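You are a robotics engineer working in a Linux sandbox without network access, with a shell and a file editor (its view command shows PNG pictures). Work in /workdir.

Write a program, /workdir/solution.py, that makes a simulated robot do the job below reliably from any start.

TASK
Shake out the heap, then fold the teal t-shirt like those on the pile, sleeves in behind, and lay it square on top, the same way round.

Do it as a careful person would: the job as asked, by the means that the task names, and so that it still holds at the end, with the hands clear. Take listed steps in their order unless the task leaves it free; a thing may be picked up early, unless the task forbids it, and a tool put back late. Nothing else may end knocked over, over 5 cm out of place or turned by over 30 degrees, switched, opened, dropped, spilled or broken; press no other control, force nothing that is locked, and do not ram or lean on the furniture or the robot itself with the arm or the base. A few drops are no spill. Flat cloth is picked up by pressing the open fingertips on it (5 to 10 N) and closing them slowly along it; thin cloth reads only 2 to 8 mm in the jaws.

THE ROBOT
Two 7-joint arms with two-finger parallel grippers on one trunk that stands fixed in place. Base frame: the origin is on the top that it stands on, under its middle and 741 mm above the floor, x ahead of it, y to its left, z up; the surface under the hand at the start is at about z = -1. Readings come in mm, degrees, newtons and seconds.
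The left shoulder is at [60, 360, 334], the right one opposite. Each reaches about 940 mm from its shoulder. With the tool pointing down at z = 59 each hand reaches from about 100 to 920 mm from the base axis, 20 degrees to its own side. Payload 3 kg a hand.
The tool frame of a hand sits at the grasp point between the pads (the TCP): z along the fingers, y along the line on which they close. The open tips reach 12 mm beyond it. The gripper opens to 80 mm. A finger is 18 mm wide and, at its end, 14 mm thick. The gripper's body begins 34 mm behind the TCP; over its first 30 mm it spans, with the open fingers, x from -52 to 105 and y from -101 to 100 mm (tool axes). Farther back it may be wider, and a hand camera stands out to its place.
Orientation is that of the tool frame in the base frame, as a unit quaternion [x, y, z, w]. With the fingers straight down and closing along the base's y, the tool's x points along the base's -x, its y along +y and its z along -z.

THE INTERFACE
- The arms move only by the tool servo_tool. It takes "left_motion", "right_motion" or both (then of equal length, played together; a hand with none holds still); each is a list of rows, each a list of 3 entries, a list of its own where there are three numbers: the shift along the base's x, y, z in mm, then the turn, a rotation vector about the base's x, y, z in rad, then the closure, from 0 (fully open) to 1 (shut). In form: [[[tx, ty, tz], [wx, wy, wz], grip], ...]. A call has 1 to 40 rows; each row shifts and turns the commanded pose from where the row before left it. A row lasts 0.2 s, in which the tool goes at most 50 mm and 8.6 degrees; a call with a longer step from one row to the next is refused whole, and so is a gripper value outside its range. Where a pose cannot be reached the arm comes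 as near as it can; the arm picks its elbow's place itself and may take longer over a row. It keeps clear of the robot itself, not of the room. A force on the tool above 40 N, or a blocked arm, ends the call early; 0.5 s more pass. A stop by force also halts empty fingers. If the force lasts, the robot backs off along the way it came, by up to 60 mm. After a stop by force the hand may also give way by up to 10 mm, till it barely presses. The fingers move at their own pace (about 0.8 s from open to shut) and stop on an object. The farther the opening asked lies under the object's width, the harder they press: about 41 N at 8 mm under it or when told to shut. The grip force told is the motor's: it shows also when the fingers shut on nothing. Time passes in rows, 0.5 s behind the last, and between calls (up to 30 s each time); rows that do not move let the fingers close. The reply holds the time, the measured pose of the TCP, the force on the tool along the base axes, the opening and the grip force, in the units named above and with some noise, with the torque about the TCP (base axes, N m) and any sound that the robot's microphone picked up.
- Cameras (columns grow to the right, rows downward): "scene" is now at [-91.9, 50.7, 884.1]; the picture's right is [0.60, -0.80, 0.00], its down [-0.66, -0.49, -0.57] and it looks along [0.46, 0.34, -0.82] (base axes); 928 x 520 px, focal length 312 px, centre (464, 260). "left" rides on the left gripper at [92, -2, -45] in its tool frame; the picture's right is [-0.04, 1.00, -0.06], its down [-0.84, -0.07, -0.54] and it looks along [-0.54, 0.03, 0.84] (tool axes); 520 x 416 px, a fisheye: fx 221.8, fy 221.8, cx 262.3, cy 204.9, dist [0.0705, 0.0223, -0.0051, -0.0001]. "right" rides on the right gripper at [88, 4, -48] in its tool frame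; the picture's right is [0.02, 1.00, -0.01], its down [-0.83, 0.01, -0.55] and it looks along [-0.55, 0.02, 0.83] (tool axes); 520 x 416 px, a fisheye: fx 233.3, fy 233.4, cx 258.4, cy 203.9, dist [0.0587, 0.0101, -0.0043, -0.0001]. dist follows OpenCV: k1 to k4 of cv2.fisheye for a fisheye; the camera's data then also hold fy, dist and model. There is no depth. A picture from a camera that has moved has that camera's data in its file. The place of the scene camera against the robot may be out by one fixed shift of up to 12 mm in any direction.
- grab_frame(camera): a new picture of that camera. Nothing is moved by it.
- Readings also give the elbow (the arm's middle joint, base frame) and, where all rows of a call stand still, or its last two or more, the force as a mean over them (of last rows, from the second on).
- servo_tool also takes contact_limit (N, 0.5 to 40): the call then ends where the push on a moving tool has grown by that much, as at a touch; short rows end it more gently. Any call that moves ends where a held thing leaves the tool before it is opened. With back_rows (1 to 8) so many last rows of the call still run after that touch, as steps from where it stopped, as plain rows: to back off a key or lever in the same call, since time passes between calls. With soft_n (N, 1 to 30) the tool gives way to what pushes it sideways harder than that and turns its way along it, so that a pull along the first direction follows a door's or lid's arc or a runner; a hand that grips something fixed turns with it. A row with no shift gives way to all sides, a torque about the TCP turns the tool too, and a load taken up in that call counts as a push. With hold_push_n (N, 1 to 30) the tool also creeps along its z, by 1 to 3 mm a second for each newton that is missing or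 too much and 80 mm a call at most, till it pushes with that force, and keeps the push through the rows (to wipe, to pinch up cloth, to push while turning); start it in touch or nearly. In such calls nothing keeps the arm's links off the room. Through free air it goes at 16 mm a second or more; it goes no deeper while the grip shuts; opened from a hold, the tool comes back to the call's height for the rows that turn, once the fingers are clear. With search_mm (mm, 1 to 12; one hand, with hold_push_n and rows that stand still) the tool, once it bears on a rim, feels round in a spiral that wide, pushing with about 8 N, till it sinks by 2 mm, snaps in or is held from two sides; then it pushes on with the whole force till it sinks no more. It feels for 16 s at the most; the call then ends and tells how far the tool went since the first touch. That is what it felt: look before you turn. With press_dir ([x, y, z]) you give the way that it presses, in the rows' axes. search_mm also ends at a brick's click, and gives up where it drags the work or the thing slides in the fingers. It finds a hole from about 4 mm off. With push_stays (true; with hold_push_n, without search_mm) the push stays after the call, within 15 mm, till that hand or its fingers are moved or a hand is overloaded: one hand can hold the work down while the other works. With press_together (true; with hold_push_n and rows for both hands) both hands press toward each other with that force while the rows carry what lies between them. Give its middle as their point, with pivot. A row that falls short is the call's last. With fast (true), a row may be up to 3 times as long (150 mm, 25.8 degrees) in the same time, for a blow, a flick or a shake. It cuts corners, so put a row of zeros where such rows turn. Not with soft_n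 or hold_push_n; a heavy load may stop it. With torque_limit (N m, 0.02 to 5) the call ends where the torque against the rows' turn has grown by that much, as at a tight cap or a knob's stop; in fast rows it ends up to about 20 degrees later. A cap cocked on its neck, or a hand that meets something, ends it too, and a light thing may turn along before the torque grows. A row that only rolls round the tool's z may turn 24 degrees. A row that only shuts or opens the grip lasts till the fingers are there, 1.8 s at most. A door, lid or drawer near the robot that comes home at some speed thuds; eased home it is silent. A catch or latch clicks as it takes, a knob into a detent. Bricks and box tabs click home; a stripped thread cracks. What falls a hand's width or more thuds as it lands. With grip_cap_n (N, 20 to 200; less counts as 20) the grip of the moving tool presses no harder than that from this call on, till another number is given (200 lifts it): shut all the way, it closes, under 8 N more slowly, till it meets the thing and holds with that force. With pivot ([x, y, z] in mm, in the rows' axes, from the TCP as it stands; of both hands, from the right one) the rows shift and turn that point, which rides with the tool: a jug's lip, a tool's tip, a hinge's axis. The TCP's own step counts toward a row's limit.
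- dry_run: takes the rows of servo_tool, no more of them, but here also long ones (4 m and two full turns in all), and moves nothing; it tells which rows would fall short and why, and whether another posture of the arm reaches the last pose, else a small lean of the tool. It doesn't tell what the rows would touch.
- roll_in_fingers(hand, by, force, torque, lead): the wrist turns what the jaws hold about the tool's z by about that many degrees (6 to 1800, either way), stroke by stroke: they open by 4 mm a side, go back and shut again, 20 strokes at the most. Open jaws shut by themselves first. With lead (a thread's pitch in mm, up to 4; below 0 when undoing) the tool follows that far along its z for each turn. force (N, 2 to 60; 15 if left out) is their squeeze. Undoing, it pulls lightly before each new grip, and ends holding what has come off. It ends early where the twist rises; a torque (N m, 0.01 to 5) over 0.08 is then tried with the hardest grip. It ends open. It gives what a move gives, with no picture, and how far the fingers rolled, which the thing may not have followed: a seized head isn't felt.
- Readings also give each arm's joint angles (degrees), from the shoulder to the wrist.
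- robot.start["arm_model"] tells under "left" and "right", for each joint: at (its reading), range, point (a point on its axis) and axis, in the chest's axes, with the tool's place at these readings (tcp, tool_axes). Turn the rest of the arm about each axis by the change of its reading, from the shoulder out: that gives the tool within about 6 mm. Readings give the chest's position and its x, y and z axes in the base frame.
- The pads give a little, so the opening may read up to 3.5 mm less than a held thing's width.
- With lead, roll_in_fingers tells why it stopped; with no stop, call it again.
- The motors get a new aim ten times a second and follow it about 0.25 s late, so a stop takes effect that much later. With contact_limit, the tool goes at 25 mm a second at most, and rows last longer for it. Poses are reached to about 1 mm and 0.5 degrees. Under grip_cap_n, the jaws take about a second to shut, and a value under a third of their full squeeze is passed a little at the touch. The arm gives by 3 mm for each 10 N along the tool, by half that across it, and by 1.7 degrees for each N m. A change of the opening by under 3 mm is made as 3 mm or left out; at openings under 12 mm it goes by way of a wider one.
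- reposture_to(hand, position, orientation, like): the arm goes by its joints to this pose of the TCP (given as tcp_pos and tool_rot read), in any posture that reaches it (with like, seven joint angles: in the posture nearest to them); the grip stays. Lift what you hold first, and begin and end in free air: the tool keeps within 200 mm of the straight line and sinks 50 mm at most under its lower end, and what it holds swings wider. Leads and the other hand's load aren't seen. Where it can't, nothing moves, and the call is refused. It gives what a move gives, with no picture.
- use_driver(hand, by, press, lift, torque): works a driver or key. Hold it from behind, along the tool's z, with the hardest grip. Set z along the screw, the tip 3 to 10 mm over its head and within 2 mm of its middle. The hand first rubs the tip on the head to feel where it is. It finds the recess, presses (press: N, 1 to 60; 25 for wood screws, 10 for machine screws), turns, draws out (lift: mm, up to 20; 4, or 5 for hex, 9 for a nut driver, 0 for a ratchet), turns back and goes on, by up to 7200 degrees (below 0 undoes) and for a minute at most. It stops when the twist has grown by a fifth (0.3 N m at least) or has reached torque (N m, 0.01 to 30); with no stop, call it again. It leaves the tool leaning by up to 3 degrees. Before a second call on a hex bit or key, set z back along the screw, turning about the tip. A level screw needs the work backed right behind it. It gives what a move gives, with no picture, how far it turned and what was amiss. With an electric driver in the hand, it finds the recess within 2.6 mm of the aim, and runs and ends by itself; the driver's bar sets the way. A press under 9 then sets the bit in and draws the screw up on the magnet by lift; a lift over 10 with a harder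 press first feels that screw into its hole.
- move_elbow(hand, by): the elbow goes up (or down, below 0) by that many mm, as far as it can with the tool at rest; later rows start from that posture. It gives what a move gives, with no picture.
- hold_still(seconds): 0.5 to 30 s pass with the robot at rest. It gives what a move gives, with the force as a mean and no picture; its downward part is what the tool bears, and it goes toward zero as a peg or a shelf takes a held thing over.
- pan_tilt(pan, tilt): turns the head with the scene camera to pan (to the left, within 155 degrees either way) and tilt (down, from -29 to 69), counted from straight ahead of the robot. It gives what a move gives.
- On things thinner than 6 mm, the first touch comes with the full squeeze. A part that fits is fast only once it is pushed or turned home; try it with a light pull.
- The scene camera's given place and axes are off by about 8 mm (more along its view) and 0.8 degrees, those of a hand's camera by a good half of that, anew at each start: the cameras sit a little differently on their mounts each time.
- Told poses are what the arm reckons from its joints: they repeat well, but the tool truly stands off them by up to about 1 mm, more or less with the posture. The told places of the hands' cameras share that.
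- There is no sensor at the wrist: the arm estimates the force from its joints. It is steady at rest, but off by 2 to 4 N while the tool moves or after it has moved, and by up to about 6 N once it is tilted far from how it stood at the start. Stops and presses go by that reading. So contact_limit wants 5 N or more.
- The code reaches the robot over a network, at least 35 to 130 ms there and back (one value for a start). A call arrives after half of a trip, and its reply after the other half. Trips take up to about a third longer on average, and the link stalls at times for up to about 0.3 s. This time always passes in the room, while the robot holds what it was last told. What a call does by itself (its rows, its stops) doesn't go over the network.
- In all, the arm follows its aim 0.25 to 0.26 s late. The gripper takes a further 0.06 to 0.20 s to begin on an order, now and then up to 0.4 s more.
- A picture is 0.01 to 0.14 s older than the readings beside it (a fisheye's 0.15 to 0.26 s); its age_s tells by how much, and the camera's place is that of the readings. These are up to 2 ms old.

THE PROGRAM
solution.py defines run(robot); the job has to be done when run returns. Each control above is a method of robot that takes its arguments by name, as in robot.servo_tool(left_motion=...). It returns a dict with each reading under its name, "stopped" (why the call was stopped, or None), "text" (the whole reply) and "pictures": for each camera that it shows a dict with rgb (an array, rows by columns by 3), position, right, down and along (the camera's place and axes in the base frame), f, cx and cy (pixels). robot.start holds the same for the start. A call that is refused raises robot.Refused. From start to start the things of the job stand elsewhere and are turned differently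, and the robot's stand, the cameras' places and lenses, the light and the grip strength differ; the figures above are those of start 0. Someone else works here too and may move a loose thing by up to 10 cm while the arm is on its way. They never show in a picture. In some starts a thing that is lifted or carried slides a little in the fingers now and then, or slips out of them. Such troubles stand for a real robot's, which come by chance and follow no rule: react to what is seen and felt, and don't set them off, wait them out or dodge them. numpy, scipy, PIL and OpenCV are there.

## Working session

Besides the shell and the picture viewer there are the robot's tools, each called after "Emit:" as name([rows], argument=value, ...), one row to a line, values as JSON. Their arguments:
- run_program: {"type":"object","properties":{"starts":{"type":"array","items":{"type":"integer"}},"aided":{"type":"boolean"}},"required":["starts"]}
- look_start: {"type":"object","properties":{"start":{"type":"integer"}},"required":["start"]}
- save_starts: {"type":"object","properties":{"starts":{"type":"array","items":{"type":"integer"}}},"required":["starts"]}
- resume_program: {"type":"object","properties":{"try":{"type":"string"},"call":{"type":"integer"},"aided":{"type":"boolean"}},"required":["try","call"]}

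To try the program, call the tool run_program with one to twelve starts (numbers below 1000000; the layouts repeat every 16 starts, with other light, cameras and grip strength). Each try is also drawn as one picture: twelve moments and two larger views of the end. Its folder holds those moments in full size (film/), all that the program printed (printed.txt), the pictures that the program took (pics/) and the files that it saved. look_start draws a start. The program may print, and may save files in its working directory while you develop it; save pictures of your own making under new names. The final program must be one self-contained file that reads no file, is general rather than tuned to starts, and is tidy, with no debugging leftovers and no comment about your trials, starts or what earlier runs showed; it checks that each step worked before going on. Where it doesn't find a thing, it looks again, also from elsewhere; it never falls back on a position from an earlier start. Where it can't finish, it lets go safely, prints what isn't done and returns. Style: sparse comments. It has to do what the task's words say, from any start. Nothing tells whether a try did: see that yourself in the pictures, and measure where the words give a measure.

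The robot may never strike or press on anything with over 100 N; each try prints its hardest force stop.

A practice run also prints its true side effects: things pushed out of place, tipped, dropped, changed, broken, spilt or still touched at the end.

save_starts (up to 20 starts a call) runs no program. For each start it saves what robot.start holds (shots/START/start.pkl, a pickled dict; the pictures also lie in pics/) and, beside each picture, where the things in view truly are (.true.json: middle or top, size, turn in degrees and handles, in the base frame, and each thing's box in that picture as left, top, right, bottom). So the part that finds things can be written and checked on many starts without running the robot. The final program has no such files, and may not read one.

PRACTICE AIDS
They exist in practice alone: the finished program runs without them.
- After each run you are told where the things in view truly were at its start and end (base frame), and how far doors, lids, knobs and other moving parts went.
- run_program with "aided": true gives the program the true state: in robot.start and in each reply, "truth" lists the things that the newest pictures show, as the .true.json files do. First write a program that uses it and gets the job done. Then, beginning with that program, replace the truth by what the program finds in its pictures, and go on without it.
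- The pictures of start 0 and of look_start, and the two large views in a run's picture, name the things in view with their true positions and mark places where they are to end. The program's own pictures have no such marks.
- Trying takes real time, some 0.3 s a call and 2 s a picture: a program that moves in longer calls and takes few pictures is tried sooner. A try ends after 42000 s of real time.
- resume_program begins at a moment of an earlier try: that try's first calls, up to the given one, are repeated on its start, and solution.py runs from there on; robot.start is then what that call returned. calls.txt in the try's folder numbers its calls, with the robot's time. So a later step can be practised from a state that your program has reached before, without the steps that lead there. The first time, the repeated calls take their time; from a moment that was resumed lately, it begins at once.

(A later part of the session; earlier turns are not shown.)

Emit:
run_program(starts=[24,26,27,29,30,31,32,33,34,35,37,52], aided=true)

```text
start 24: the program ran to its end; ended at 232 s after 102 calls; force stops 0; side effects: none; picture: runs/059_start24/film.png
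truly, at the start (base frame, mm): teal t-shirt middle [411.0, 272.0, 23.0], its own corners (two of the hem, then the upper outer ends) [[337.0, 302.0, -7.0], [406.0, 279.0, -7.0], [413.0, 162.0, -7.0], [393.0, 365.0, -7.0]], the middle of its top edge [477.0, 216.0, -3.0], 21% lying open; hour marker middle [258.0, 497.0, 7.0], turned 81.0 degrees; hour hand middle [312.0, 545.0, 9.0], turned 171.0 degrees; centre cap middle [364.0, 552.0, 10.0], turned 81.0 degrees; quarter marker middle [264.0, 537.0, 7.0], turned 81.0 degrees; hour marker middle [271.0, 576.0, 7.0], turned 81.0 degrees; hour marker middle [217.0, 504.0, 7.0], turned 81.0 degrees; quarter marker middle [223.0, 543.0, 7.0], turned 81.0 degrees; hour marker middle [229.0, 583.0, 7.0], turned 81.0 degrees; hour marker middle [277.0, 616.0, 7.0], turned 81.0 degrees; dial nut middle [373.0, 611.0, 9.0], turned 81.0 degrees; clock parts board middle [349.0, 584.0, 0.0], turned -99.0 degrees; hour marker middle [235.0, 623.0, 7.0], turned 81.0 degrees; quarter marker middle [283.0, 656.0, 7.0], turned 81.0 degrees; clock movement middle [448.0, 615.0, 23.0], turned -99.0 degrees; minute hand middle [330.0, 657.0, 9.0], turned 171.0 degrees
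truly, at the end (base frame, mm): teal t-shirt middle [46.0, 663.0, 38.0], its own corners (two of the hem, then the upper outer ends) [[134.0, 721.0, 36.0], [93.0, 604.0, 47.0], [64.0, 725.0, 22.0], [41.0, 641.0, 35.0]], the middle of its top edge [150.0, 657.0, 35.0], 24% lying open; folded teal t-shirt middle [57.0, 631.0, 18.0]; quarter marker middle [241.0, 662.0, 7.0], turned 81.0 degrees; hour marker middle [235.0, 623.0, 7.0], turned 81.0 degrees; hour marker middle [248.0, 702.0, 7.0], turned 81.0 degrees; hour marker middle [229.0, 583.0, 7.0], turned 81.0 degrees; quarter marker middle [223.0, 543.0, 7.0], turned 81.0 degrees; yellow towel middle [285.0, -401.0, 16.0], its own corners [[194.0, -349.0, 13.0], [239.0, -458.0, -8.0], [385.0, -401.0, -8.0], [235.0, -327.0, -8.0]], 19% lying open; quarter marker middle [283.0, 656.0, 7.0], turned 81.0 degrees; hour marker middle [277.0, 616.0, 7.0], turned 81.0 degrees; hour marker middle [289.0, 695.0, 7.0], turned 81.0 degrees; hour marker middle [271.0, 576.0, 7.0], turned 81.0 degrees; hour marker middle [217.0, 504.0, 7.0], turned 81.0 degrees; quarter marker middle [264.0, 537.0, 7.0], turned 81.0 degrees; minute hand middle [330.0, 657.0, 9.0], turned 171.0 degrees; hour marker middle [258.0, 497.0, 7.0], turned 81.0 degrees

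start 26: the program ran to its end; ended at 245 s after 109 calls; force stops 0; side effects: none; picture: runs/059_start26/film.png
truly, at the start (base frame, mm): teal t-shirt middle [331.0, 378.0, 22.0], its own corners (two of the hem, then the upper outer ends) [[256.0, 353.0, -9.0], [324.0, 380.0, -9.0], [404.0, 295.0, -9.0], [259.0, 438.0, -9.0]], the middle of its top edge [418.0, 378.0, -5.0], 21% lying open; centre cap middle [214.0, 629.0, 9.0], turned 99.0 degrees; clock movement middle [275.0, 714.0, 22.0], turned -81.0 degrees; hour hand middle [167.0, 607.0, 7.0], turned -171.0 degrees; dial nut middle [205.0, 688.0, 7.0], turned 99.0 degrees; hour marker middle [130.0, 545.0, 6.0], turned 99.0 degrees; clock parts board middle [190.0, 655.0, -1.0], turned -81.0 degrees; quarter marker middle [124.0, 585.0, 6.0], turned 99.0 degrees; hour marker middle [118.0, 624.0, 6.0], turned 99.0 degrees; rubber washer middle [196.0, 747.0, 6.0], turned 99.0 degrees; hour marker middle [112.0, 664.0, 6.0], turned 99.0 degrees; minute hand middle [150.0, 719.0, 7.0], turned -171.0 degrees; quarter marker middle [106.0, 703.0, 6.0], turned 99.0 degrees; hour marker middle [100.0, 743.0, 6.0], turned 99.0 degrees; clock leaflet middle [411.0, 929.0, 123.0], turned -81.0 degrees
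truly, at the end (base frame, mm): teal t-shirt middle [-106.0, 657.0, 33.0], its own corners (two of the hem, then the upper outer ends) [[-15.0, 713.0, 29.0], [-46.0, 607.0, 47.0], [-81.0, 722.0, 20.0], [-119.0, 625.0, 33.0]], the middle of its top edge [7.0, 683.0, 26.0], 26% lying open; folded teal t-shirt middle [-93.0, 654.0, 14.0]; hour marker middle [58.0, 737.0, 6.0], turned 99.0 degrees; quarter marker middle [64.0, 697.0, 6.0], turned 99.0 degrees; hour marker middle [70.0, 658.0, 6.0], turned 99.0 degrees; hour marker middle [76.0, 618.0, 6.0], turned 99.0 degrees; yellow towel middle [425.0, -306.0, 11.0], its own corners [[320.0, -287.0, 6.0], [398.0, -372.0, -9.0], [519.0, -274.0, -9.0], [354.0, -248.0, -9.0]], 20% lying open; hour marker middle [100.0, 743.0, 6.0], turned 99.0 degrees; quarter marker middle [106.0, 703.0, 6.0], turned 99.0 degrees; hour marker middle [112.0, 664.0, 6.0], turned 99.0 degrees; quarter marker middle [82.0, 579.0, 6.0], turned 99.0 degrees; hour marker middle [118.0, 624.0, 6.0], turned 99.0 degrees; hour marker middle [88.0, 539.0, 6.0], turned 99.0 degrees; quarter marker middle [124.0, 585.0, 6.0], turned 99.0 degrees; minute hand middle [150.0, 719.0, 7.0], turned -171.0 degrees; hour marker middle [130.0, 545.0, 6.0], turned 99.0 degrees

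start 27: the program ran to its end; ended at 184 s after 71 calls; force stops 0; side effects: none; picture: runs/059_start27/film.png
truly, at the start (base frame, mm): teal t-shirt middle [338.0, 477.0, 23.0], its own corners (two of the hem, then the upper outer ends) [[262.0, 454.0, -7.0], [330.0, 479.0, -7.0], [409.0, 393.0, -8.0], [267.0, 539.0, -8.0]], the middle of its top edge [424.0, 475.0, -4.0], 20% lying open; centre cap middle [184.0, 664.0, 10.0], turned 103.0 degrees; clock movement middle [238.0, 754.0, 23.0], turned -77.0 degrees; dial nut middle [170.0, 722.0, 9.0], turned 103.0 degrees; clock parts board middle [158.0, 689.0, 0.0], turned -77.0 degrees
truly, at the end (base frame, mm): teal t-shirt middle [435.0, -84.0, 31.0], its own corners (two of the hem, then the upper outer ends) [[495.0, -109.0, -7.0], [481.0, -155.0, -6.0], [404.0, -117.0, 61.0], [391.0, -85.0, -8.0]], the middle of its top edge [502.0, -28.0, -7.0], 15% lying open; yellow towel middle [477.0, -252.0, 12.0], its own corners [[369.0, -236.0, 9.0], [453.0, -318.0, -8.0], [566.0, -209.0, -8.0], [404.0, -200.0, -8.0]], 19% lying open
Not done: the cloth slipped out of the fingers

start 29: the program ran to its end; ended at 251 s after 102 calls; force stops 0; side effects: none; picture: runs/059_start29/film.png
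truly, at the start (base frame, mm): teal t-shirt middle [387.0, 326.0, 28.0], its own corners (two of the hem, then the upper outer ends) [[309.0, 343.0, -2.0], [381.0, 332.0, -2.0], [407.0, 218.0, -3.0], [355.0, 415.0, -3.0]], the middle of its top edge [461.0, 282.0, 1.0], 21% lying open; hour marker middle [262.0, 551.0, 12.0], turned 83.0 degrees; hour marker middle [221.0, 556.0, 12.0], turned 83.0 degrees; quarter marker middle [267.0, 591.0, 12.0], turned 83.0 degrees; centre cap middle [366.0, 610.0, 15.0], turned 83.0 degrees; hour hand middle [314.0, 601.0, 13.0], turned 173.0 degrees; quarter marker middle [225.0, 596.0, 12.0], turned 83.0 degrees; hour marker middle [271.0, 631.0, 12.0], turned 83.0 degrees; hour marker middle [230.0, 636.0, 12.0], turned 83.0 degrees; clock parts board middle [349.0, 642.0, 5.0], turned -97.0 degrees; dial nut middle [373.0, 669.0, 14.0], turned 83.0 degrees; hour marker middle [276.0, 671.0, 12.0], turned 83.0 degrees; hour marker middle [234.0, 675.0, 12.0], turned 83.0 degrees; clock movement middle [447.0, 676.0, 28.0], turned -97.0 degrees; quarter marker middle [281.0, 710.0, 12.0], turned 83.0 degrees; minute hand middle [327.0, 714.0, 13.0], turned 173.0 degrees
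truly, at the end (base frame, mm): teal t-shirt middle [53.0, 642.0, 44.0], its own corners (two of the hem, then the upper outer ends) [[155.0, 683.0, 45.0], [127.0, 607.0, 52.0], [89.0, 713.0, 32.0], [50.0, 602.0, 41.0]], the middle of its top edge [159.0, 628.0, 40.0], 24% lying open; folded teal t-shirt middle [60.0, 629.0, 23.0]; hour marker middle [234.0, 675.0, 12.0], turned 83.0 degrees; hour marker middle [230.0, 636.0, 12.0], turned 83.0 degrees; quarter marker middle [239.0, 715.0, 12.0], turned 83.0 degrees; quarter marker middle [225.0, 596.0, 12.0], turned 83.0 degrees; hour marker middle [244.0, 755.0, 12.0], turned 83.0 degrees; hour marker middle [221.0, 556.0, 12.0], turned 83.0 degrees; yellow towel middle [325.0, -346.0, 19.0], its own corners [[231.0, -298.0, 16.0], [282.0, -404.0, -3.0], [425.0, -341.0, -3.0], [272.0, -273.0, -3.0]], 19% lying open; hour marker middle [276.0, 671.0, 12.0], turned 83.0 degrees; hour marker middle [271.0, 631.0, 12.0], turned 83.0 degrees; quarter marker middle [281.0, 710.0, 12.0], turned 83.0 degrees; quarter marker middle [267.0, 591.0, 12.0], turned 83.0 degrees; hour marker middle [285.0, 750.0, 12.0], turned 83.0 degrees; hour marker middle [262.0, 551.0, 12.0], turned 83.0 degrees; hour hand middle [314.0, 601.0, 13.0], turned 173.0 degrees

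start 30: the program ran to its end; ended at 243 s after 104 calls; force stops 0; side effects: none; picture: runs/059_start30/film.png
truly, at the start (base frame, mm): teal t-shirt middle [291.0, 431.0, 22.0], its own corners (two of the hem, then the upper outer ends) [[213.0, 418.0, -8.0], [284.0, 434.0, -8.0], [351.0, 339.0, -9.0], [227.0, 501.0, -9.0]], the middle of its top edge [376.0, 418.0, -5.0], 20% lying open; centre cap middle [237.0, 626.0, 9.0], turned 98.0 degrees; hour marker middle [151.0, 544.0, 6.0], turned 98.0 degrees; hour hand middle [189.0, 606.0, 7.0], turned -172.0 degrees; quarter marker middle [146.0, 584.0, 6.0], turned 98.0 degrees; hour marker middle [109.0, 539.0, 6.0], turned 98.0 degrees; hour marker middle [140.0, 624.0, 6.0], turned 98.0 degrees; quarter marker middle [104.0, 578.0, 6.0], turned 98.0 degrees; dial nut middle [229.0, 686.0, 8.0], turned 98.0 degrees; clock parts board middle [213.0, 654.0, -1.0], turned -82.0 degrees; clock movement middle [299.0, 711.0, 22.0], turned -82.0 degrees; hour marker middle [99.0, 618.0, 6.0], turned 98.0 degrees; hour marker middle [135.0, 663.0, 6.0], turned 98.0 degrees; hour marker middle [93.0, 658.0, 6.0], turned 98.0 degrees
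truly, at the end (base frame, mm): teal t-shirt middle [-75.0, 567.0, 40.0], its own corners (two of the hem, then the upper outer ends) [[5.0, 629.0, 37.0], [-3.0, 518.0, 45.0], [-59.0, 629.0, 22.0], [-48.0, 525.0, 41.0]], the middle of its top edge [31.0, 574.0, 34.0], 25% lying open; folded teal t-shirt middle [-59.0, 565.0, 18.0]; hour marker middle [97.0, 638.0, 6.0], turned 98.0 degrees; quarter marker middle [91.0, 678.0, 6.0], turned 98.0 degrees; hour marker middle [103.0, 599.0, 6.0], turned 98.0 degrees; hour marker middle [85.0, 718.0, 6.0], turned 98.0 degrees; quarter marker middle [109.0, 559.0, 6.0], turned 98.0 degrees; yellow towel middle [434.0, -311.0, 11.0], its own corners [[330.0, -292.0, 4.0], [406.0, -377.0, -9.0], [529.0, -281.0, -9.0], [364.0, -252.0, -9.0]], 19% lying open; hour marker middle [114.0, 520.0, 6.0], turned 98.0 degrees; hour marker middle [139.0, 644.0, 6.0], turned 98.0 degrees; quarter marker middle [133.0, 684.0, 6.0], turned 98.0 degrees; hour marker middle [144.0, 605.0, 6.0], turned 98.0 degrees; hour marker middle [127.0, 724.0, 6.0], turned 98.0 degrees; quarter marker middle [150.0, 566.0, 6.0], turned 98.0 degrees; hour marker middle [156.0, 526.0, 6.0], turned 98.0 degrees; minute hand middle [177.0, 700.0, 7.0], turned -172.0 degrees

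start 31: the program ran to its end; ended at 233 s after 101 calls; force stops 0; side effects: none; picture: runs/059_start31/film.png
truly, at the start (base frame, mm): teal t-shirt middle [418.0, 235.0, 30.0], its own corners (two of the hem, then the upper outer ends) [[339.0, 243.0, -1.0], [412.0, 239.0, -1.0], [451.0, 129.0, -1.0], [376.0, 319.0, -1.0]], the middle of its top edge [497.0, 199.0, 3.0], 21% lying open; centre cap middle [363.0, 450.0, 17.0], turned 82.0 degrees; hour hand middle [312.0, 442.0, 15.0], turned 172.0 degrees; dial nut middle [371.0, 509.0, 15.0], turned 82.0 degrees; hour marker middle [269.0, 473.0, 14.0], turned 82.0 degrees; hour marker middle [275.0, 512.0, 14.0], turned 82.0 degrees; quarter marker middle [264.0, 433.0, 14.0], turned 82.0 degrees; clock parts board middle [347.0, 482.0, 7.0], turned -98.0 degrees; quarter marker middle [280.0, 552.0, 14.0], turned 82.0 degrees; minute hand middle [327.0, 554.0, 15.0], turned 172.0 degrees; hour marker middle [228.0, 478.0, 14.0], turned 82.0 degrees; hour marker middle [233.0, 518.0, 14.0], turned 82.0 degrees; hour marker middle [258.0, 393.0, 14.0], turned 82.0 degrees; quarter marker middle [222.0, 439.0, 14.0], turned 82.0 degrees; rubber washer middle [380.0, 569.0, 14.0], turned 82.0 degrees; quarter marker middle [239.0, 558.0, 14.0], turned 82.0 degrees
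truly, at the end (base frame, mm): teal t-shirt middle [51.0, 577.0, 44.0], its own corners (two of the hem, then the upper outer ends) [[145.0, 636.0, 42.0], [134.0, 530.0, 50.0], [59.0, 625.0, 27.0], [55.0, 534.0, 44.0]], the middle of its top edge [164.0, 575.0, 40.0], 26% lying open; folded teal t-shirt middle [61.0, 570.0, 24.0]; hour marker middle [244.0, 597.0, 14.0], turned 82.0 degrees; quarter marker middle [239.0, 558.0, 14.0], turned 82.0 degrees; hour marker middle [233.0, 518.0, 14.0], turned 82.0 degrees; hour marker middle [228.0, 478.0, 14.0], turned 82.0 degrees; hour marker middle [286.0, 592.0, 14.0], turned 82.0 degrees; quarter marker middle [280.0, 552.0, 14.0], turned 82.0 degrees; hour marker middle [275.0, 512.0, 14.0], turned 82.0 degrees; quarter marker middle [222.0, 439.0, 14.0], turned 82.0 degrees; hour marker middle [269.0, 473.0, 14.0], turned 82.0 degrees; yellow towel middle [280.0, -487.0, 22.0], its own corners [[189.0, -433.0, 20.0], [234.0, -543.0, -1.0], [380.0, -487.0, -1.0], [230.0, -412.0, -1.0]], 19% lying open; minute hand middle [327.0, 554.0, 15.0], turned 172.0 degrees; hour marker middle [217.0, 399.0, 14.0], turned 82.0 degrees; quarter marker middle [264.0, 433.0, 14.0], turned 82.0 degrees; hour marker middle [258.0, 393.0, 14.0], turned 82.0 degrees

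start 32: the program ran to its end; ended at 257 s after 105 calls; force stops 0; side effects: none; picture: runs/059_start32/film.png
truly, at the start (base frame, mm): teal t-shirt middle [365.0, 460.0, 31.0], its own corners (two of the hem, then the upper outer ends) [[289.0, 437.0, 0.0], [357.0, 462.0, 0.0], [436.0, 376.0, 0.0], [294.0, 522.0, 0.0]], the middle of its top edge [451.0, 458.0, 4.0], 21% lying open; centre cap middle [239.0, 645.0, 18.0], turned 101.0 degrees; clock movement middle [296.0, 733.0, 31.0], turned -79.0 degrees; hour hand middle [192.0, 622.0, 16.0], turned -169.0 degrees; hour marker middle [158.0, 558.0, 15.0], turned 101.0 degrees; dial nut middle [227.0, 704.0, 16.0], turned 101.0 degrees
truly, at the end (base frame, mm): teal t-shirt middle [-86.0, 630.0, 45.0], its own corners (two of the hem, then the upper outer ends) [[-15.0, 718.0, 43.0], [-26.0, 653.0, 45.0], [-78.0, 703.0, 31.0], [-59.0, 586.0, 45.0]], the middle of its top edge [15.0, 677.0, 41.0], 24% lying open; folded teal t-shirt middle [-76.0, 629.0, 25.0]; quarter marker middle [86.0, 708.0, 15.0], turned 101.0 degrees; hour marker middle [79.0, 747.0, 15.0], turned 101.0 degrees; hour marker middle [94.0, 668.0, 15.0], turned 101.0 degrees; hour marker middle [101.0, 629.0, 15.0], turned 101.0 degrees; quarter marker middle [109.0, 590.0, 15.0], turned 101.0 degrees; quarter marker middle [128.0, 715.0, 15.0], turned 101.0 degrees; hour marker middle [120.0, 755.0, 15.0], turned 101.0 degrees; hour marker middle [135.0, 676.0, 15.0], turned 101.0 degrees; yellow towel middle [488.0, -278.0, 23.0], its own corners [[384.0, -259.0, 21.0], [464.0, -347.0, 0.0], [582.0, -244.0, 0.0], [415.0, -225.0, 0.0]], 19% lying open; hour marker middle [143.0, 637.0, 15.0], turned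 101.0 degrees; hour marker middle [117.0, 550.0, 15.0], turned 101.0 degrees; quarter marker middle [150.0, 598.0, 15.0], turned 101.0 degrees; minute hand middle [171.0, 733.0, 16.0], turned -169.0 degrees; hour marker middle [158.0, 558.0, 15.0], turned 101.0 degrees

start 33: the program ran to its end; ended at 240 s after 102 calls; force stops 0; side effects: none; picture: runs/059_start33/film.png
truly, at the start (base frame, mm): teal t-shirt middle [388.0, 414.0, 27.0], its own corners (two of the hem, then the upper outer ends) [[314.0, 386.0, -4.0], [380.0, 416.0, -4.0], [465.0, 336.0, -4.0], [312.0, 471.0, -4.0]], the middle of its top edge [474.0, 419.0, 0.0], 21% lying open; centre cap middle [272.0, 620.0, 14.0], turned 96.0 degrees; hour hand middle [224.0, 600.0, 12.0], turned -174.0 degrees; clock movement middle [336.0, 703.0, 26.0], turned -84.0 degrees; hour marker middle [184.0, 540.0, 10.0], turned 96.0 degrees; dial nut middle [265.0, 680.0, 12.0], turned 96.0 degrees; quarter marker middle [180.0, 580.0, 10.0], turned 96.0 degrees; clock parts board middle [249.0, 648.0, 3.0], turned -84.0 degrees; hour marker middle [176.0, 619.0, 10.0], turned 96.0 degrees; hour marker middle [143.0, 535.0, 10.0], turned 96.0 degrees; quarter marker middle [138.0, 575.0, 10.0], turned 96.0 degrees; rubber washer middle [259.0, 739.0, 11.0], turned 96.0 degrees; hour marker middle [171.0, 659.0, 10.0], turned 96.0 degrees; hour marker middle [134.0, 615.0, 10.0], turned 96.0 degrees; minute hand middle [211.0, 713.0, 12.0], turned -174.0 degrees; quarter marker middle [167.0, 699.0, 10.0], turned 96.0 degrees
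truly, at the end (base frame, mm): teal t-shirt middle [-46.0, 563.0, 45.0], its own corners (two of the hem, then the upper outer ends) [[26.0, 633.0, 47.0], [54.0, 567.0, 41.0], [-31.0, 635.0, 32.0], [-21.0, 529.0, 42.0]], the middle of its top edge [63.0, 590.0, 45.0], 24% lying open; folded teal t-shirt middle [-33.0, 568.0, 22.0]; folded teal t-shirt middle [-29.0, 575.0, 4.0]; hour marker middle [129.0, 655.0, 10.0], turned 96.0 degrees; hour marker middle [134.0, 615.0, 10.0], turned 96.0 degrees; quarter marker middle [125.0, 694.0, 10.0], turned 96.0 degrees; quarter marker middle [138.0, 575.0, 10.0], turned 96.0 degrees; hour marker middle [121.0, 734.0, 10.0], turned 96.0 degrees; hour marker middle [143.0, 535.0, 10.0], turned 96.0 degrees; yellow towel middle [448.0, -320.0, 20.0], its own corners [[347.0, -291.0, 19.0], [418.0, -387.0, -4.0], [544.0, -293.0, -4.0], [381.0, -262.0, -4.0]], 19% lying open; hour marker middle [171.0, 659.0, 10.0], turned 96.0 degrees; hour marker middle [176.0, 619.0, 10.0], turned 96.0 degrees; quarter marker middle [167.0, 699.0, 10.0], turned 96.0 degrees; quarter marker middle [180.0, 580.0, 10.0], turned 96.0 degrees; hour marker middle [162.0, 739.0, 10.0], turned 96.0 degrees; hour marker middle [184.0, 540.0, 10.0], turned 96.0 degrees

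start 34: the program ran to its end; ended at 252 s after 103 calls; force stops 0; side effects: none; picture: runs/059_start34/film.png
truly, at the start (base frame, mm): teal t-shirt middle [291.0, 349.0, 30.0], its own corners (two of the hem, then the upper outer ends) [[216.0, 376.0, 0.0], [286.0, 356.0, 0.0], [298.0, 239.0, -1.0], [271.0, 442.0, -1.0]], the middle of its top edge [359.0, 296.0, 3.0], 21% lying open; centre cap middle [288.0, 632.0, 17.0], turned 90.0 degrees; clock movement middle [361.0, 707.0, 30.0], turned -90.0 degrees; dial nut middle [288.0, 692.0, 16.0], turned 90.0 degrees; hour hand middle [238.0, 618.0, 15.0], turned 180.0 degrees
truly, at the end (base frame, mm): teal t-shirt middle [-31.0, 654.0, 40.0], its own corners (two of the hem, then the upper outer ends) [[51.0, 691.0, 37.0], [41.0, 608.0, 44.0], [8.0, 734.0, 33.0], [-34.0, 617.0, 39.0]], the middle of its top edge [79.0, 648.0, 36.0], 22% lying open; folded teal t-shirt middle [-18.0, 633.0, 22.0]; hour marker middle [150.0, 683.0, 14.0], turned 90.0 degrees; quarter marker middle [150.0, 723.0, 14.0], turned 90.0 degrees; hour marker middle [150.0, 643.0, 14.0], turned 90.0 degrees; yellow towel middle [354.0, -322.0, 22.0], its own corners [[257.0, -282.0, 21.0], [317.0, -385.0, -1.0], [453.0, -306.0, -1.0], [293.0, -256.0, -1.0]], 19% lying open; hour marker middle [150.0, 763.0, 14.0], turned 90.0 degrees; quarter marker middle [150.0, 603.0, 14.0], turned 90.0 degrees; hour marker middle [149.0, 563.0, 14.0], turned 90.0 degrees; hour marker middle [192.0, 682.0, 14.0], turned 90.0 degrees; quarter marker middle [192.0, 722.0, 14.0], turned 90.0 degrees; hour marker middle [192.0, 642.0, 14.0], turned 90.0 degrees; hour marker middle [192.0, 762.0, 14.0], turned 90.0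 degrees; quarter marker middle [192.0, 602.0, 14.0], turned 90.0 degrees; hour marker middle [191.0, 562.0, 14.0], turned 90.0 degrees; minute hand middle [238.0, 731.0, 15.0], turned 180.0 degrees

start 35: the program ran to its end; ended at 232 s after 100 calls; force stops 0; side effects: none; picture: runs/059_start35/film.png
truly, at the start (base frame, mm): teal t-shirt middle [516.0, 381.0, 27.0], its own corners (two of the hem, then the upper outer ends) [[438.0, 365.0, -3.0], [509.0, 383.0, -3.0], [579.0, 290.0, -4.0], [451.0, 449.0, -4.0]], the middle of its top edge [602.0, 370.0, 0.0], 21% lying open; hour marker middle [348.0, 582.0, 11.0], turned 92.0 degrees; hour marker middle [306.0, 581.0, 11.0], turned 92.0 degrees; quarter marker middle [347.0, 622.0, 11.0], turned 92.0 degrees; quarter marker middle [305.0, 621.0, 11.0], turned 92.0 degrees; hour hand middle [392.0, 639.0, 12.0], turned -178.0 degrees; hour marker middle [346.0, 662.0, 11.0], turned 92.0 degrees; hour marker middle [304.0, 661.0, 11.0], turned 92.0 degrees; centre cap middle [442.0, 655.0, 14.0], turned 92.0 degrees; clock parts board middle [421.0, 684.0, 4.0], turned -88.0 degrees; hour marker middle [345.0, 702.0, 11.0], turned 92.0 degrees; hour marker middle [303.0, 701.0, 11.0], turned 92.0 degrees; dial nut middle [440.0, 715.0, 13.0], turned 92.0 degrees; folded teal t-shirt middle [128.0, 649.0, 25.0]; quarter marker middle [343.0, 742.0, 11.0], turned 92.0 degrees; quarter marker middle [301.0, 741.0, 11.0], turned 92.0 degrees
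truly, at the end (base frame, mm): teal t-shirt middle [113.0, 669.0, 38.0], its own corners (two of the hem, then the upper outer ends) [[208.0, 715.0, 33.0], [203.0, 625.0, 34.0], [140.0, 727.0, 24.0], [118.0, 615.0, 36.0]], the middle of its top edge [219.0, 666.0, 35.0], 24% lying open; folded teal t-shirt middle [128.0, 651.0, 19.0]; hour marker middle [303.0, 701.0, 11.0], turned 92.0 degrees; quarter marker middle [301.0, 741.0, 11.0], turned 92.0 degrees; hour marker middle [304.0, 661.0, 11.0], turned 92.0 degrees; quarter marker middle [305.0, 621.0, 11.0], turned 92.0 degrees; hour marker middle [345.0, 702.0, 11.0], turned 92.0 degrees; hour marker middle [306.0, 581.0, 11.0], turned 92.0 degrees; quarter marker middle [343.0, 742.0, 11.0], turned 92.0 degrees; hour marker middle [346.0, 662.0, 11.0], turned 92.0 degrees; yellow towel middle [449.0, -322.0, 20.0], its own corners [[353.0, -278.0, 17.0], [408.0, -383.0, -4.0], [548.0, -312.0, -4.0], [392.0, -252.0, -4.0]], 19% lying open; quarter marker middle [347.0, 622.0, 11.0], turned 92.0 degrees; hour marker middle [348.0, 582.0, 11.0], turned 92.0 degrees; minute hand middle [389.0, 752.0, 12.0], turned -178.0 degrees; hour hand middle [392.0, 639.0, 12.0], turned -178.0 degrees; clock parts board middle [421.0, 684.0, 4.0], turned -88.0 degrees

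start 37: the program ran to its end; ended at 247 s after 101 calls; force stops 0; side effects: none; picture: runs/059_start37/film.png
truly, at the start (base frame, mm): teal t-shirt middle [483.0, 270.0, 25.0], its own corners (two of the hem, then the upper outer ends) [[409.0, 297.0, -5.0], [478.0, 276.0, -5.0], [489.0, 160.0, -5.0], [463.0, 362.0, -5.0]], the middle of its top edge [551.0, 216.0, -1.0], 20% lying open; hour marker middle [361.0, 569.0, 9.0], turned 83.0 degrees; hour marker middle [356.0, 529.0, 9.0], turned 83.0 degrees; quarter marker middle [366.0, 609.0, 9.0], turned 83.0 degrees; hour marker middle [319.0, 574.0, 9.0], turned 83.0 degrees; hour marker middle [315.0, 534.0, 9.0], turned 83.0 degrees; hour hand middle [399.0, 499.0, 11.0], turned 173.0 degrees; quarter marker middle [351.0, 490.0, 9.0], turned 83.0 degrees; quarter marker middle [324.0, 614.0, 9.0], turned 83.0 degrees; minute hand middle [413.0, 612.0, 11.0], turned 173.0 degrees; dial nut middle [458.0, 567.0, 11.0], turned 83.0 degrees; quarter marker middle [310.0, 495.0, 9.0], turned 83.0 degrees; centre cap middle [450.0, 508.0, 12.0], turned 83.0 degrees; hour marker middle [371.0, 648.0, 9.0], turned 83.0 degrees; clock parts board middle [434.0, 540.0, 2.0], turned -97.0 degrees; hour marker middle [329.0, 653.0, 9.0], turned 83.0 degrees
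truly, at the end (base frame, mm): teal t-shirt middle [135.0, 552.0, 45.0], its own corners (two of the hem, then the upper outer ends) [[228.0, 612.0, 44.0], [227.0, 498.0, 50.0], [158.0, 607.0, 30.0], [137.0, 515.0, 56.0]], the middle of its top edge [239.0, 554.0, 38.0], 25% lying open; folded teal t-shirt middle [145.0, 555.0, 21.0]; folded teal t-shirt middle [151.0, 561.0, 3.0]; hour marker middle [319.0, 574.0, 9.0], turned 83.0 degrees; quarter marker middle [324.0, 614.0, 9.0], turned 83.0 degrees; hour marker middle [315.0, 534.0, 9.0], turned 83.0 degrees; hour marker middle [329.0, 653.0, 9.0], turned 83.0 degrees; quarter marker middle [310.0, 495.0, 9.0], turned 83.0 degrees; hour marker middle [361.0, 569.0, 9.0], turned 83.0 degrees; quarter marker middle [366.0, 609.0, 9.0], turned 83.0 degrees; hour marker middle [305.0, 455.0, 9.0], turned 83.0 degrees; hour marker middle [356.0, 529.0, 9.0], turned 83.0 degrees; quarter marker middle [351.0, 490.0, 9.0], turned 83.0 degrees; hour marker middle [347.0, 450.0, 9.0], turned 83.0 degrees; yellow towel middle [403.0, -448.0, 18.0], its own corners [[310.0, -398.0, 15.0], [359.0, -506.0, -6.0], [503.0, -444.0, -6.0], [350.0, -375.0, -6.0]], 19% lying open; minute hand middle [413.0, 612.0, 11.0], turned 173.0 degrees

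start 52: the program ran to its end; ended at 233 s after 102 calls; force stops 0; side effects: none; picture: runs/059_start52/film.png
truly, at the start (base frame, mm): teal t-shirt middle [388.0, 273.0, 24.0], its own corners (two of the hem, then the upper outer ends) [[312.0, 253.0, -6.0], [381.0, 276.0, -6.0], [456.0, 186.0, -6.0], [320.0, 338.0, -6.0]], the middle of its top edge [475.0, 268.0, -2.0], 21% lying open; centre cap middle [461.0, 518.0, 12.0], turned 82.0 degrees; hour hand middle [409.0, 511.0, 10.0], turned 172.0 degrees; hour marker middle [356.0, 462.0, 8.0], turned 82.0 degrees; quarter marker middle [361.0, 502.0, 8.0], turned 82.0 degrees; hour marker middle [367.0, 541.0, 8.0], turned 82.0 degrees; dial nut middle [469.0, 577.0, 10.0], turned 82.0 degrees; hour marker middle [314.0, 468.0, 8.0], turned 82.0 degrees; quarter marker middle [320.0, 508.0, 8.0], turned 82.0 degrees; clock parts board middle [445.0, 550.0, 1.0], turned -98.0 degrees; hour marker middle [373.0, 581.0, 8.0], turned 82.0 degrees; hour marker middle [326.0, 547.0, 8.0], turned 82.0 degrees; clock movement middle [544.0, 581.0, 24.0], turned -98.0 degrees; hour marker middle [331.0, 587.0, 8.0], turned 82.0 degrees; quarter marker middle [379.0, 620.0, 8.0], turned 82.0 degrees; minute hand middle [425.0, 622.0, 10.0], turned 172.0 degrees
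truly, at the end (base frame, mm): teal t-shirt middle [146.0, 561.0, 44.0], its own corners (two of the hem, then the upper outer ends) [[242.0, 584.0, 42.0], [230.0, 524.0, 45.0], [167.0, 608.0, 25.0], [149.0, 532.0, 41.0]], the middle of its top edge [256.0, 557.0, 40.0], 25% lying open; folded teal t-shirt middle [159.0, 564.0, 21.0]; folded teal t-shirt middle [165.0, 569.0, 2.0]; hour marker middle [331.0, 587.0, 8.0], turned 82.0 degrees; quarter marker middle [337.0, 626.0, 8.0], turned 82.0 degrees; hour marker middle [326.0, 547.0, 8.0], turned 82.0 degrees; hour marker middle [343.0, 666.0, 8.0], turned 82.0 degrees; quarter marker middle [320.0, 508.0, 8.0], turned 82.0 degrees; hour marker middle [373.0, 581.0, 8.0], turned 82.0 degrees; quarter marker middle [379.0, 620.0, 8.0], turned 82.0 degrees; hour marker middle [314.0, 468.0, 8.0], turned 82.0 degrees; hour marker middle [367.0, 541.0, 8.0], turned 82.0 degrees; hour marker middle [384.0, 660.0, 8.0], turned 82.0 degrees; quarter marker middle [361.0, 502.0, 8.0], turned 82.0 degrees; hour marker middle [356.0, 462.0, 8.0], turned 82.0 degrees; yellow towel middle [392.0, -436.0, 17.0], its own corners [[301.0, -385.0, 14.0], [347.0, -494.0, -7.0], [492.0, -435.0, -7.0], [341.0, -362.0, -7.0]], 19% lying open
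```

```bash
cd /workdir && cat src/a_vision.py
```

```text
"""Shake out a teal t-shirt, fold it like those on the pile and lay it on top."""
import re

import cv2
import numpy as np
from scipy import ndimage
from scipy.spatial.transform import Rotation as Rot
import sys; sys.path.insert(0, "/workdir/dev"); import dbg  # DBG
def note(*a): open("log.txt", "a").write(" ".join(str(np.round(x, 1).tolist()) if isinstance(x, (np.ndarray, float, np.floating)) else str(x) for x in a) + "\n")  # DBG

HANDS = ("left", "right")
SHOULDER = {"left": np.array([60.0, 360.0]), "right": np.array([60.0, -360.0])}
RES = 1.5  # mm to a pixel in plan views


class Setback(Exception):
    """A step did not work out."""


def unit(degrees):
    return np.array([np.cos(np.radians(degrees)), np.sin(np.radians(degrees))])


def heading(v):
    return np.degrees(np.arctan2(v[..., 1], v[..., 0]))


def wrap(degrees, period=360):
    return (degrees + period / 2) % period - period / 2


def length(v):
    return np.linalg.norm(v, axis=-1)


class Frame:
    """Plane coordinates: along a heading, and to the left of it."""

    def __init__(self, origin, angle):
        self.origin, self.angle = np.array(origin, float), float(angle)
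        self.axes = np.array([unit(angle), unit(angle + 90)])

    def world(self, along, across):
        return self.origin + np.stack([along, across], -1) @ self.axes

    def local(self, xy):
        return (xy - self.origin) @ self.axes.T


# ---------------------------------------------------------------- seeing

def project(pic, points):
    d = points - np.array(pic["position"])
    x, y, z = (d @ np.array(pic[k]) for k in ("right", "down", "along"))
    r = np.hypot(x, y) + 1e-9
    t = np.arctan2(r, z)
    if pic.get("model") == "fisheye":
        off = t * (1 + sum(k * t ** (2 * i + 2) for i, k in enumerate(pic["dist"])))
    else:
        off = np.tan(t)
    off = np.where(t < 1.15, off, 20) / r
    return pic["cx"] + pic["f"] * off * x, pic["cy"] + pic.get("fy", pic["f"]) * off * y


def tints(rgb):
    """How strongly green to blue the pixels are, how blue, and which are pink."""
    r, g, b = cv2.GaussianBlur(rgb.astype(np.float32), (0, 0), 1).transpose(2, 0, 1)
    top = np.maximum(g, b)
    hue = (b - g) / np.maximum(top - r, 4)
    cool = (top - r) / (top + 4) * ((hue > -1.6) & (hue < 0.6))
    return cool, hue, (r > 1.25 * g + 8) & (b > 1.12 * g + 6)


def teal_band(rgb):
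    """The shirt is the bluer of the picture's two cool colours; the other is the mat."""
    cool, hue, _ = tints(rgb)
    keep = ndimage.binary_erosion(cool > 0.24, iterations=3) & (rgb[..., 1] > 25)
    if keep.sum() < 500:
        raise Setback("the camera shows neither mat nor shirt")
    order = np.argsort(hue[keep])
    hue, cool = hue[keep][order], cool[keep][order]
    n = np.arange(1, len(hue))
    k = np.argmax(np.cumsum(hue - hue.mean())[:-1] ** 2 / (n * (len(hue) - n))) + 1
    mat, shirt = np.median(hue[:k]), np.median(hue[k:])
    return mat + max(0.58 * (shirt - mat), 0.09), shirt + 0.3, 0.5 * np.median(cool[k:])


def disc(mm):
    n = 2 * int(mm / RES / 2) + 1
    return cv2.getStructuringElement(cv2.MORPH_ELLIPSE, (n, n))


def opened(mask, mm):
    return cv2.morphologyEx(mask.astype(np.uint8), cv2.MORPH_OPEN, disc(mm)) > 0


def closed(mask, mm):
    return cv2.morphologyEx(mask.astype(np.uint8), cv2.MORPH_CLOSE, disc(mm)) > 0


def blobs(mask, least):
    """Connected parts of at least that many square mm, the largest first."""
    labels, _ = ndimage.label(mask)
    areas = np.bincount(labels.ravel())[1:] * RES ** 2
    return [labels == i + 1 for i in np.argsort(-areas) if areas[i] >= least]


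class Plan:
    """A picture laid out on a level plane, with the cloth marked."""

    def __init__(self, pic, z, centre, half):
        steps = np.arange(-half, half, RES)
        self.xy = np.stack(np.meshgrid(steps + centre[0], steps + centre[1], indexing="ij"), -1)
        u, v = project(pic, np.dstack([self.xy, np.full(self.xy.shape[:2], z)]))
        rgb = np.ascontiguousarray(pic["rgb"])
        self.rgb = cv2.remap(rgb, u.astype(np.float32), v.astype(np.float32), cv2.INTER_CUBIC)
        cool, hue, pink = tints(self.rgb)
        low, high, strong = teal_band(rgb)
        self.mat = (cool > 0.15) & (hue <= low)
        self.teal = opened((cool > strong) & (hue > low) & (hue < high), 4)
        self.pink = opened(pink, 10)
        cloth = np.any([self.pink] + blobs(self.teal, 300), 0)
        for patch in blobs(self.pink, 800):
            around = ndimage.distance_transform_edt(~patch) * RES < 60
            cloth |= closed(cloth, 100) & around & ~self.mat
        parts = blobs(ndimage.binary_fill_holes(closed(cloth, 7)), 6000)
        self.cloths = [p for p in parts if self.teal[p].mean() > 0.35]

    def outline(self, mask):
        """The blob's edge, anticlockwise, with a point at each mm."""
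        rings, _ = cv2.findContours(mask.astype(np.uint8), cv2.RETR_EXTERNAL, cv2.CHAIN_APPROX_NONE)
        ring = max(rings, key=len)[:, 0]
        points = ndimage.gaussian_filter1d(self.xy[ring[:, 1], ring[:, 0]], 1.2, axis=0, mode="wrap")
        if cv2.contourArea(points.astype(np.float32), True) < 0:
            points = points[::-1]
        run = np.r_[0, np.cumsum(length(np.diff(points, axis=0)))]
        return np.stack([np.interp(np.arange(run[-1]), run, c) for c in points.T], -1)


def turning(outline, span):
    ahead, behind = np.roll(outline, -span, 0) - outline, outline - np.roll(outline, span, 0)
    return wrap(heading(ahead) - heading(behind)), heading(ahead - behind)


def corners(outline):
    """Convex corners as (place, inward heading, sharpness): cut corners are sharp, folds round."""
    near, _ = turning(outline, 9)
    wide, inward = turning(outline, 22)
    sharp = np.minimum(np.minimum(near - 0.5 * np.maximum(wide - near - 8, 0), wide - 15), 55)
    both = near + wide
    peaks = (both == ndimage.maximum_filter1d(both, 35, mode="wrap")) & (wide > 28)
    return [(outline[i], inward[i], sharp[i]) for i in np.flatnonzero(peaks)]


def straight_edge(points, facing, spread):
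    """The outward heading and the offset of the line that most points lie on."""
    best = (0, facing, 0.0)
    for angle in np.arange(facing - spread, facing + spread + 0.1, 1.0):
        d = np.sort(points @ unit(angle))
        count = np.searchsorted(d, d + 7) - np.arange(len(d))
        if count.max() > best[0]:
            best = (count.max(), angle, d[count.argmax()] + 3.5)
    on = points[np.abs(points @ unit(best[1]) - best[2]) < 6]
    normal = np.linalg.svd(on - on.mean(0), full_matrices=False)[2][1]
    angle = facing + wrap(heading(normal) - facing, 180)
    return angle, on.mean(0) @ unit(angle)


def find_hem(outline):
    """The two corners of a hem that lies free with the body straight behind it, or None."""
    found, best = None, 0.88
    tips = [c for c in corners(outline) if c[2] > 10]
    shape = outline.astype(np.float32)
    for a in tips:
        for b in tips:
            width = length(b[0] - a[0])
            if not 255 < width < 360:
                continue
            frame = Frame(a[0], heading(b[0] - a[0]))
            if max(abs(wrap(a[1] - frame.angle - 45)), abs(wrap(b[1] - frame.angle - 135))) > 28:
                continue
            k = np.linspace(0, 1, 20)
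            rim = np.vstack([frame.world(width * k, 0 * k), frame.world(8 * k, 155 * k),
                             frame.world(width - 8 * k, 155 * k)])
            off = np.abs([cv2.pointPolygonTest(shape, tuple(map(float, p)), True) for p in rim])
            score = np.mean(off < 30) - off.mean() / 400
            if score > best and frame.local(outline)[:, 1].max() > 230:
                found, best = (a, b), score
    return found


def find_neck(local):
    """The middle of the collar ahead, and whether it lies flat: two points with a notch between."""
    along, across = local.T
    points = np.array([local[np.argmax(np.where(np.abs(across - 52 * s) < 40, along, -np.inf))] for s in (1, -1)])
    tip, middle = points[:, 0].min(), points[:, 1].mean()
    notch, collar = (along[(along > tip - 60) & (np.abs(across - middle) < half)] for half in (12, 62))
    if not len(notch):
        raise Setback("the collar was not seen")
    skew, apart = np.abs(points[0] - points[1])
    return np.array([collar.mean(), middle]), skew < 20 and 62 < apart < 118 and notch.mean() < tip - 2


def box_of(outline, angle):
    """A frame at the middle of a folded shirt, its collar ahead, with its length and width."""
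    middle = outline.mean(0)
    edges = []
    for turn in (90, 180, 270):
        facing = angle + turn
        side = outline[(outline - middle) @ unit(facing) > 30]
        edges.append(straight_edge(side, facing, 15)[0] - turn)
    frame = Frame(middle, np.mean(edges))
    along, across = frame.local(outline).T
    left, right = (np.median(across[(np.abs(along) < 60) & (across * s > 0)]) for s in (1, -1))
    fold = np.median(along[(np.abs(across) < 55) & (along < 0)])
    collar = np.mean(along[(np.abs(across) < 62) & (along > 0)])
    return Frame(frame.world((fold + collar) / 2, (left + right) / 2), frame.angle), collar - fold, left - right


def find_pile(plan):
    """The square teal thing with a whole print; the collar is at the end away from the print."""
    for mask in plan.cloths:
        outline = plan.outline(mask)
        middle, sides, angle = cv2.minAreaRect(outline.astype(np.float32))
        if not 130 < min(sides) <= max(sides) < 300 or mask.sum() * RES ** 2 < 0.82 * np.prod(sides):
            continue
        if (plan.pink & mask).sum() * RES ** 2 < 1500:
            continue
        away = heading(middle - plan.xy[opened(mask & ~plan.teal, 20)].mean(0))
        angle += 90 * (sides[1] > sides[0])
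        return box_of(outline, away + wrap(angle - away, 180))
    return None


def find_print(plan, radius):
    """The middle of the round print that shows the most of itself."""
    art = opened(np.any(plan.cloths, 0) & ~plan.teal, 12).astype(np.float32)
    inner, outer = (cv2.filter2D(art - plan.teal, -1, disc(2 * r).astype(np.float32)) for r in (radius, radius + 12))
    return plan.xy.reshape(-1, 2)[np.argmax(2 * inner - outer)]


def level_of(pics, xy, heights):
    """The height at which two pictures agree best about the points."""
    def sample(pic, z):
        u, v = project(pic, np.c_[xy, np.full(len(xy), z)])
        seen = np.stack([ndimage.map_coordinates(pic["rgb"][..., c].astype(float), [v, u], order=1)
                         for c in range(3)])
        return (seen - seen.mean(1, keepdims=True)).ravel()
    return max(heights, key=lambda z: np.corrcoef(sample(pics[0], z), sample(pics[1], z))[0, 1])
```

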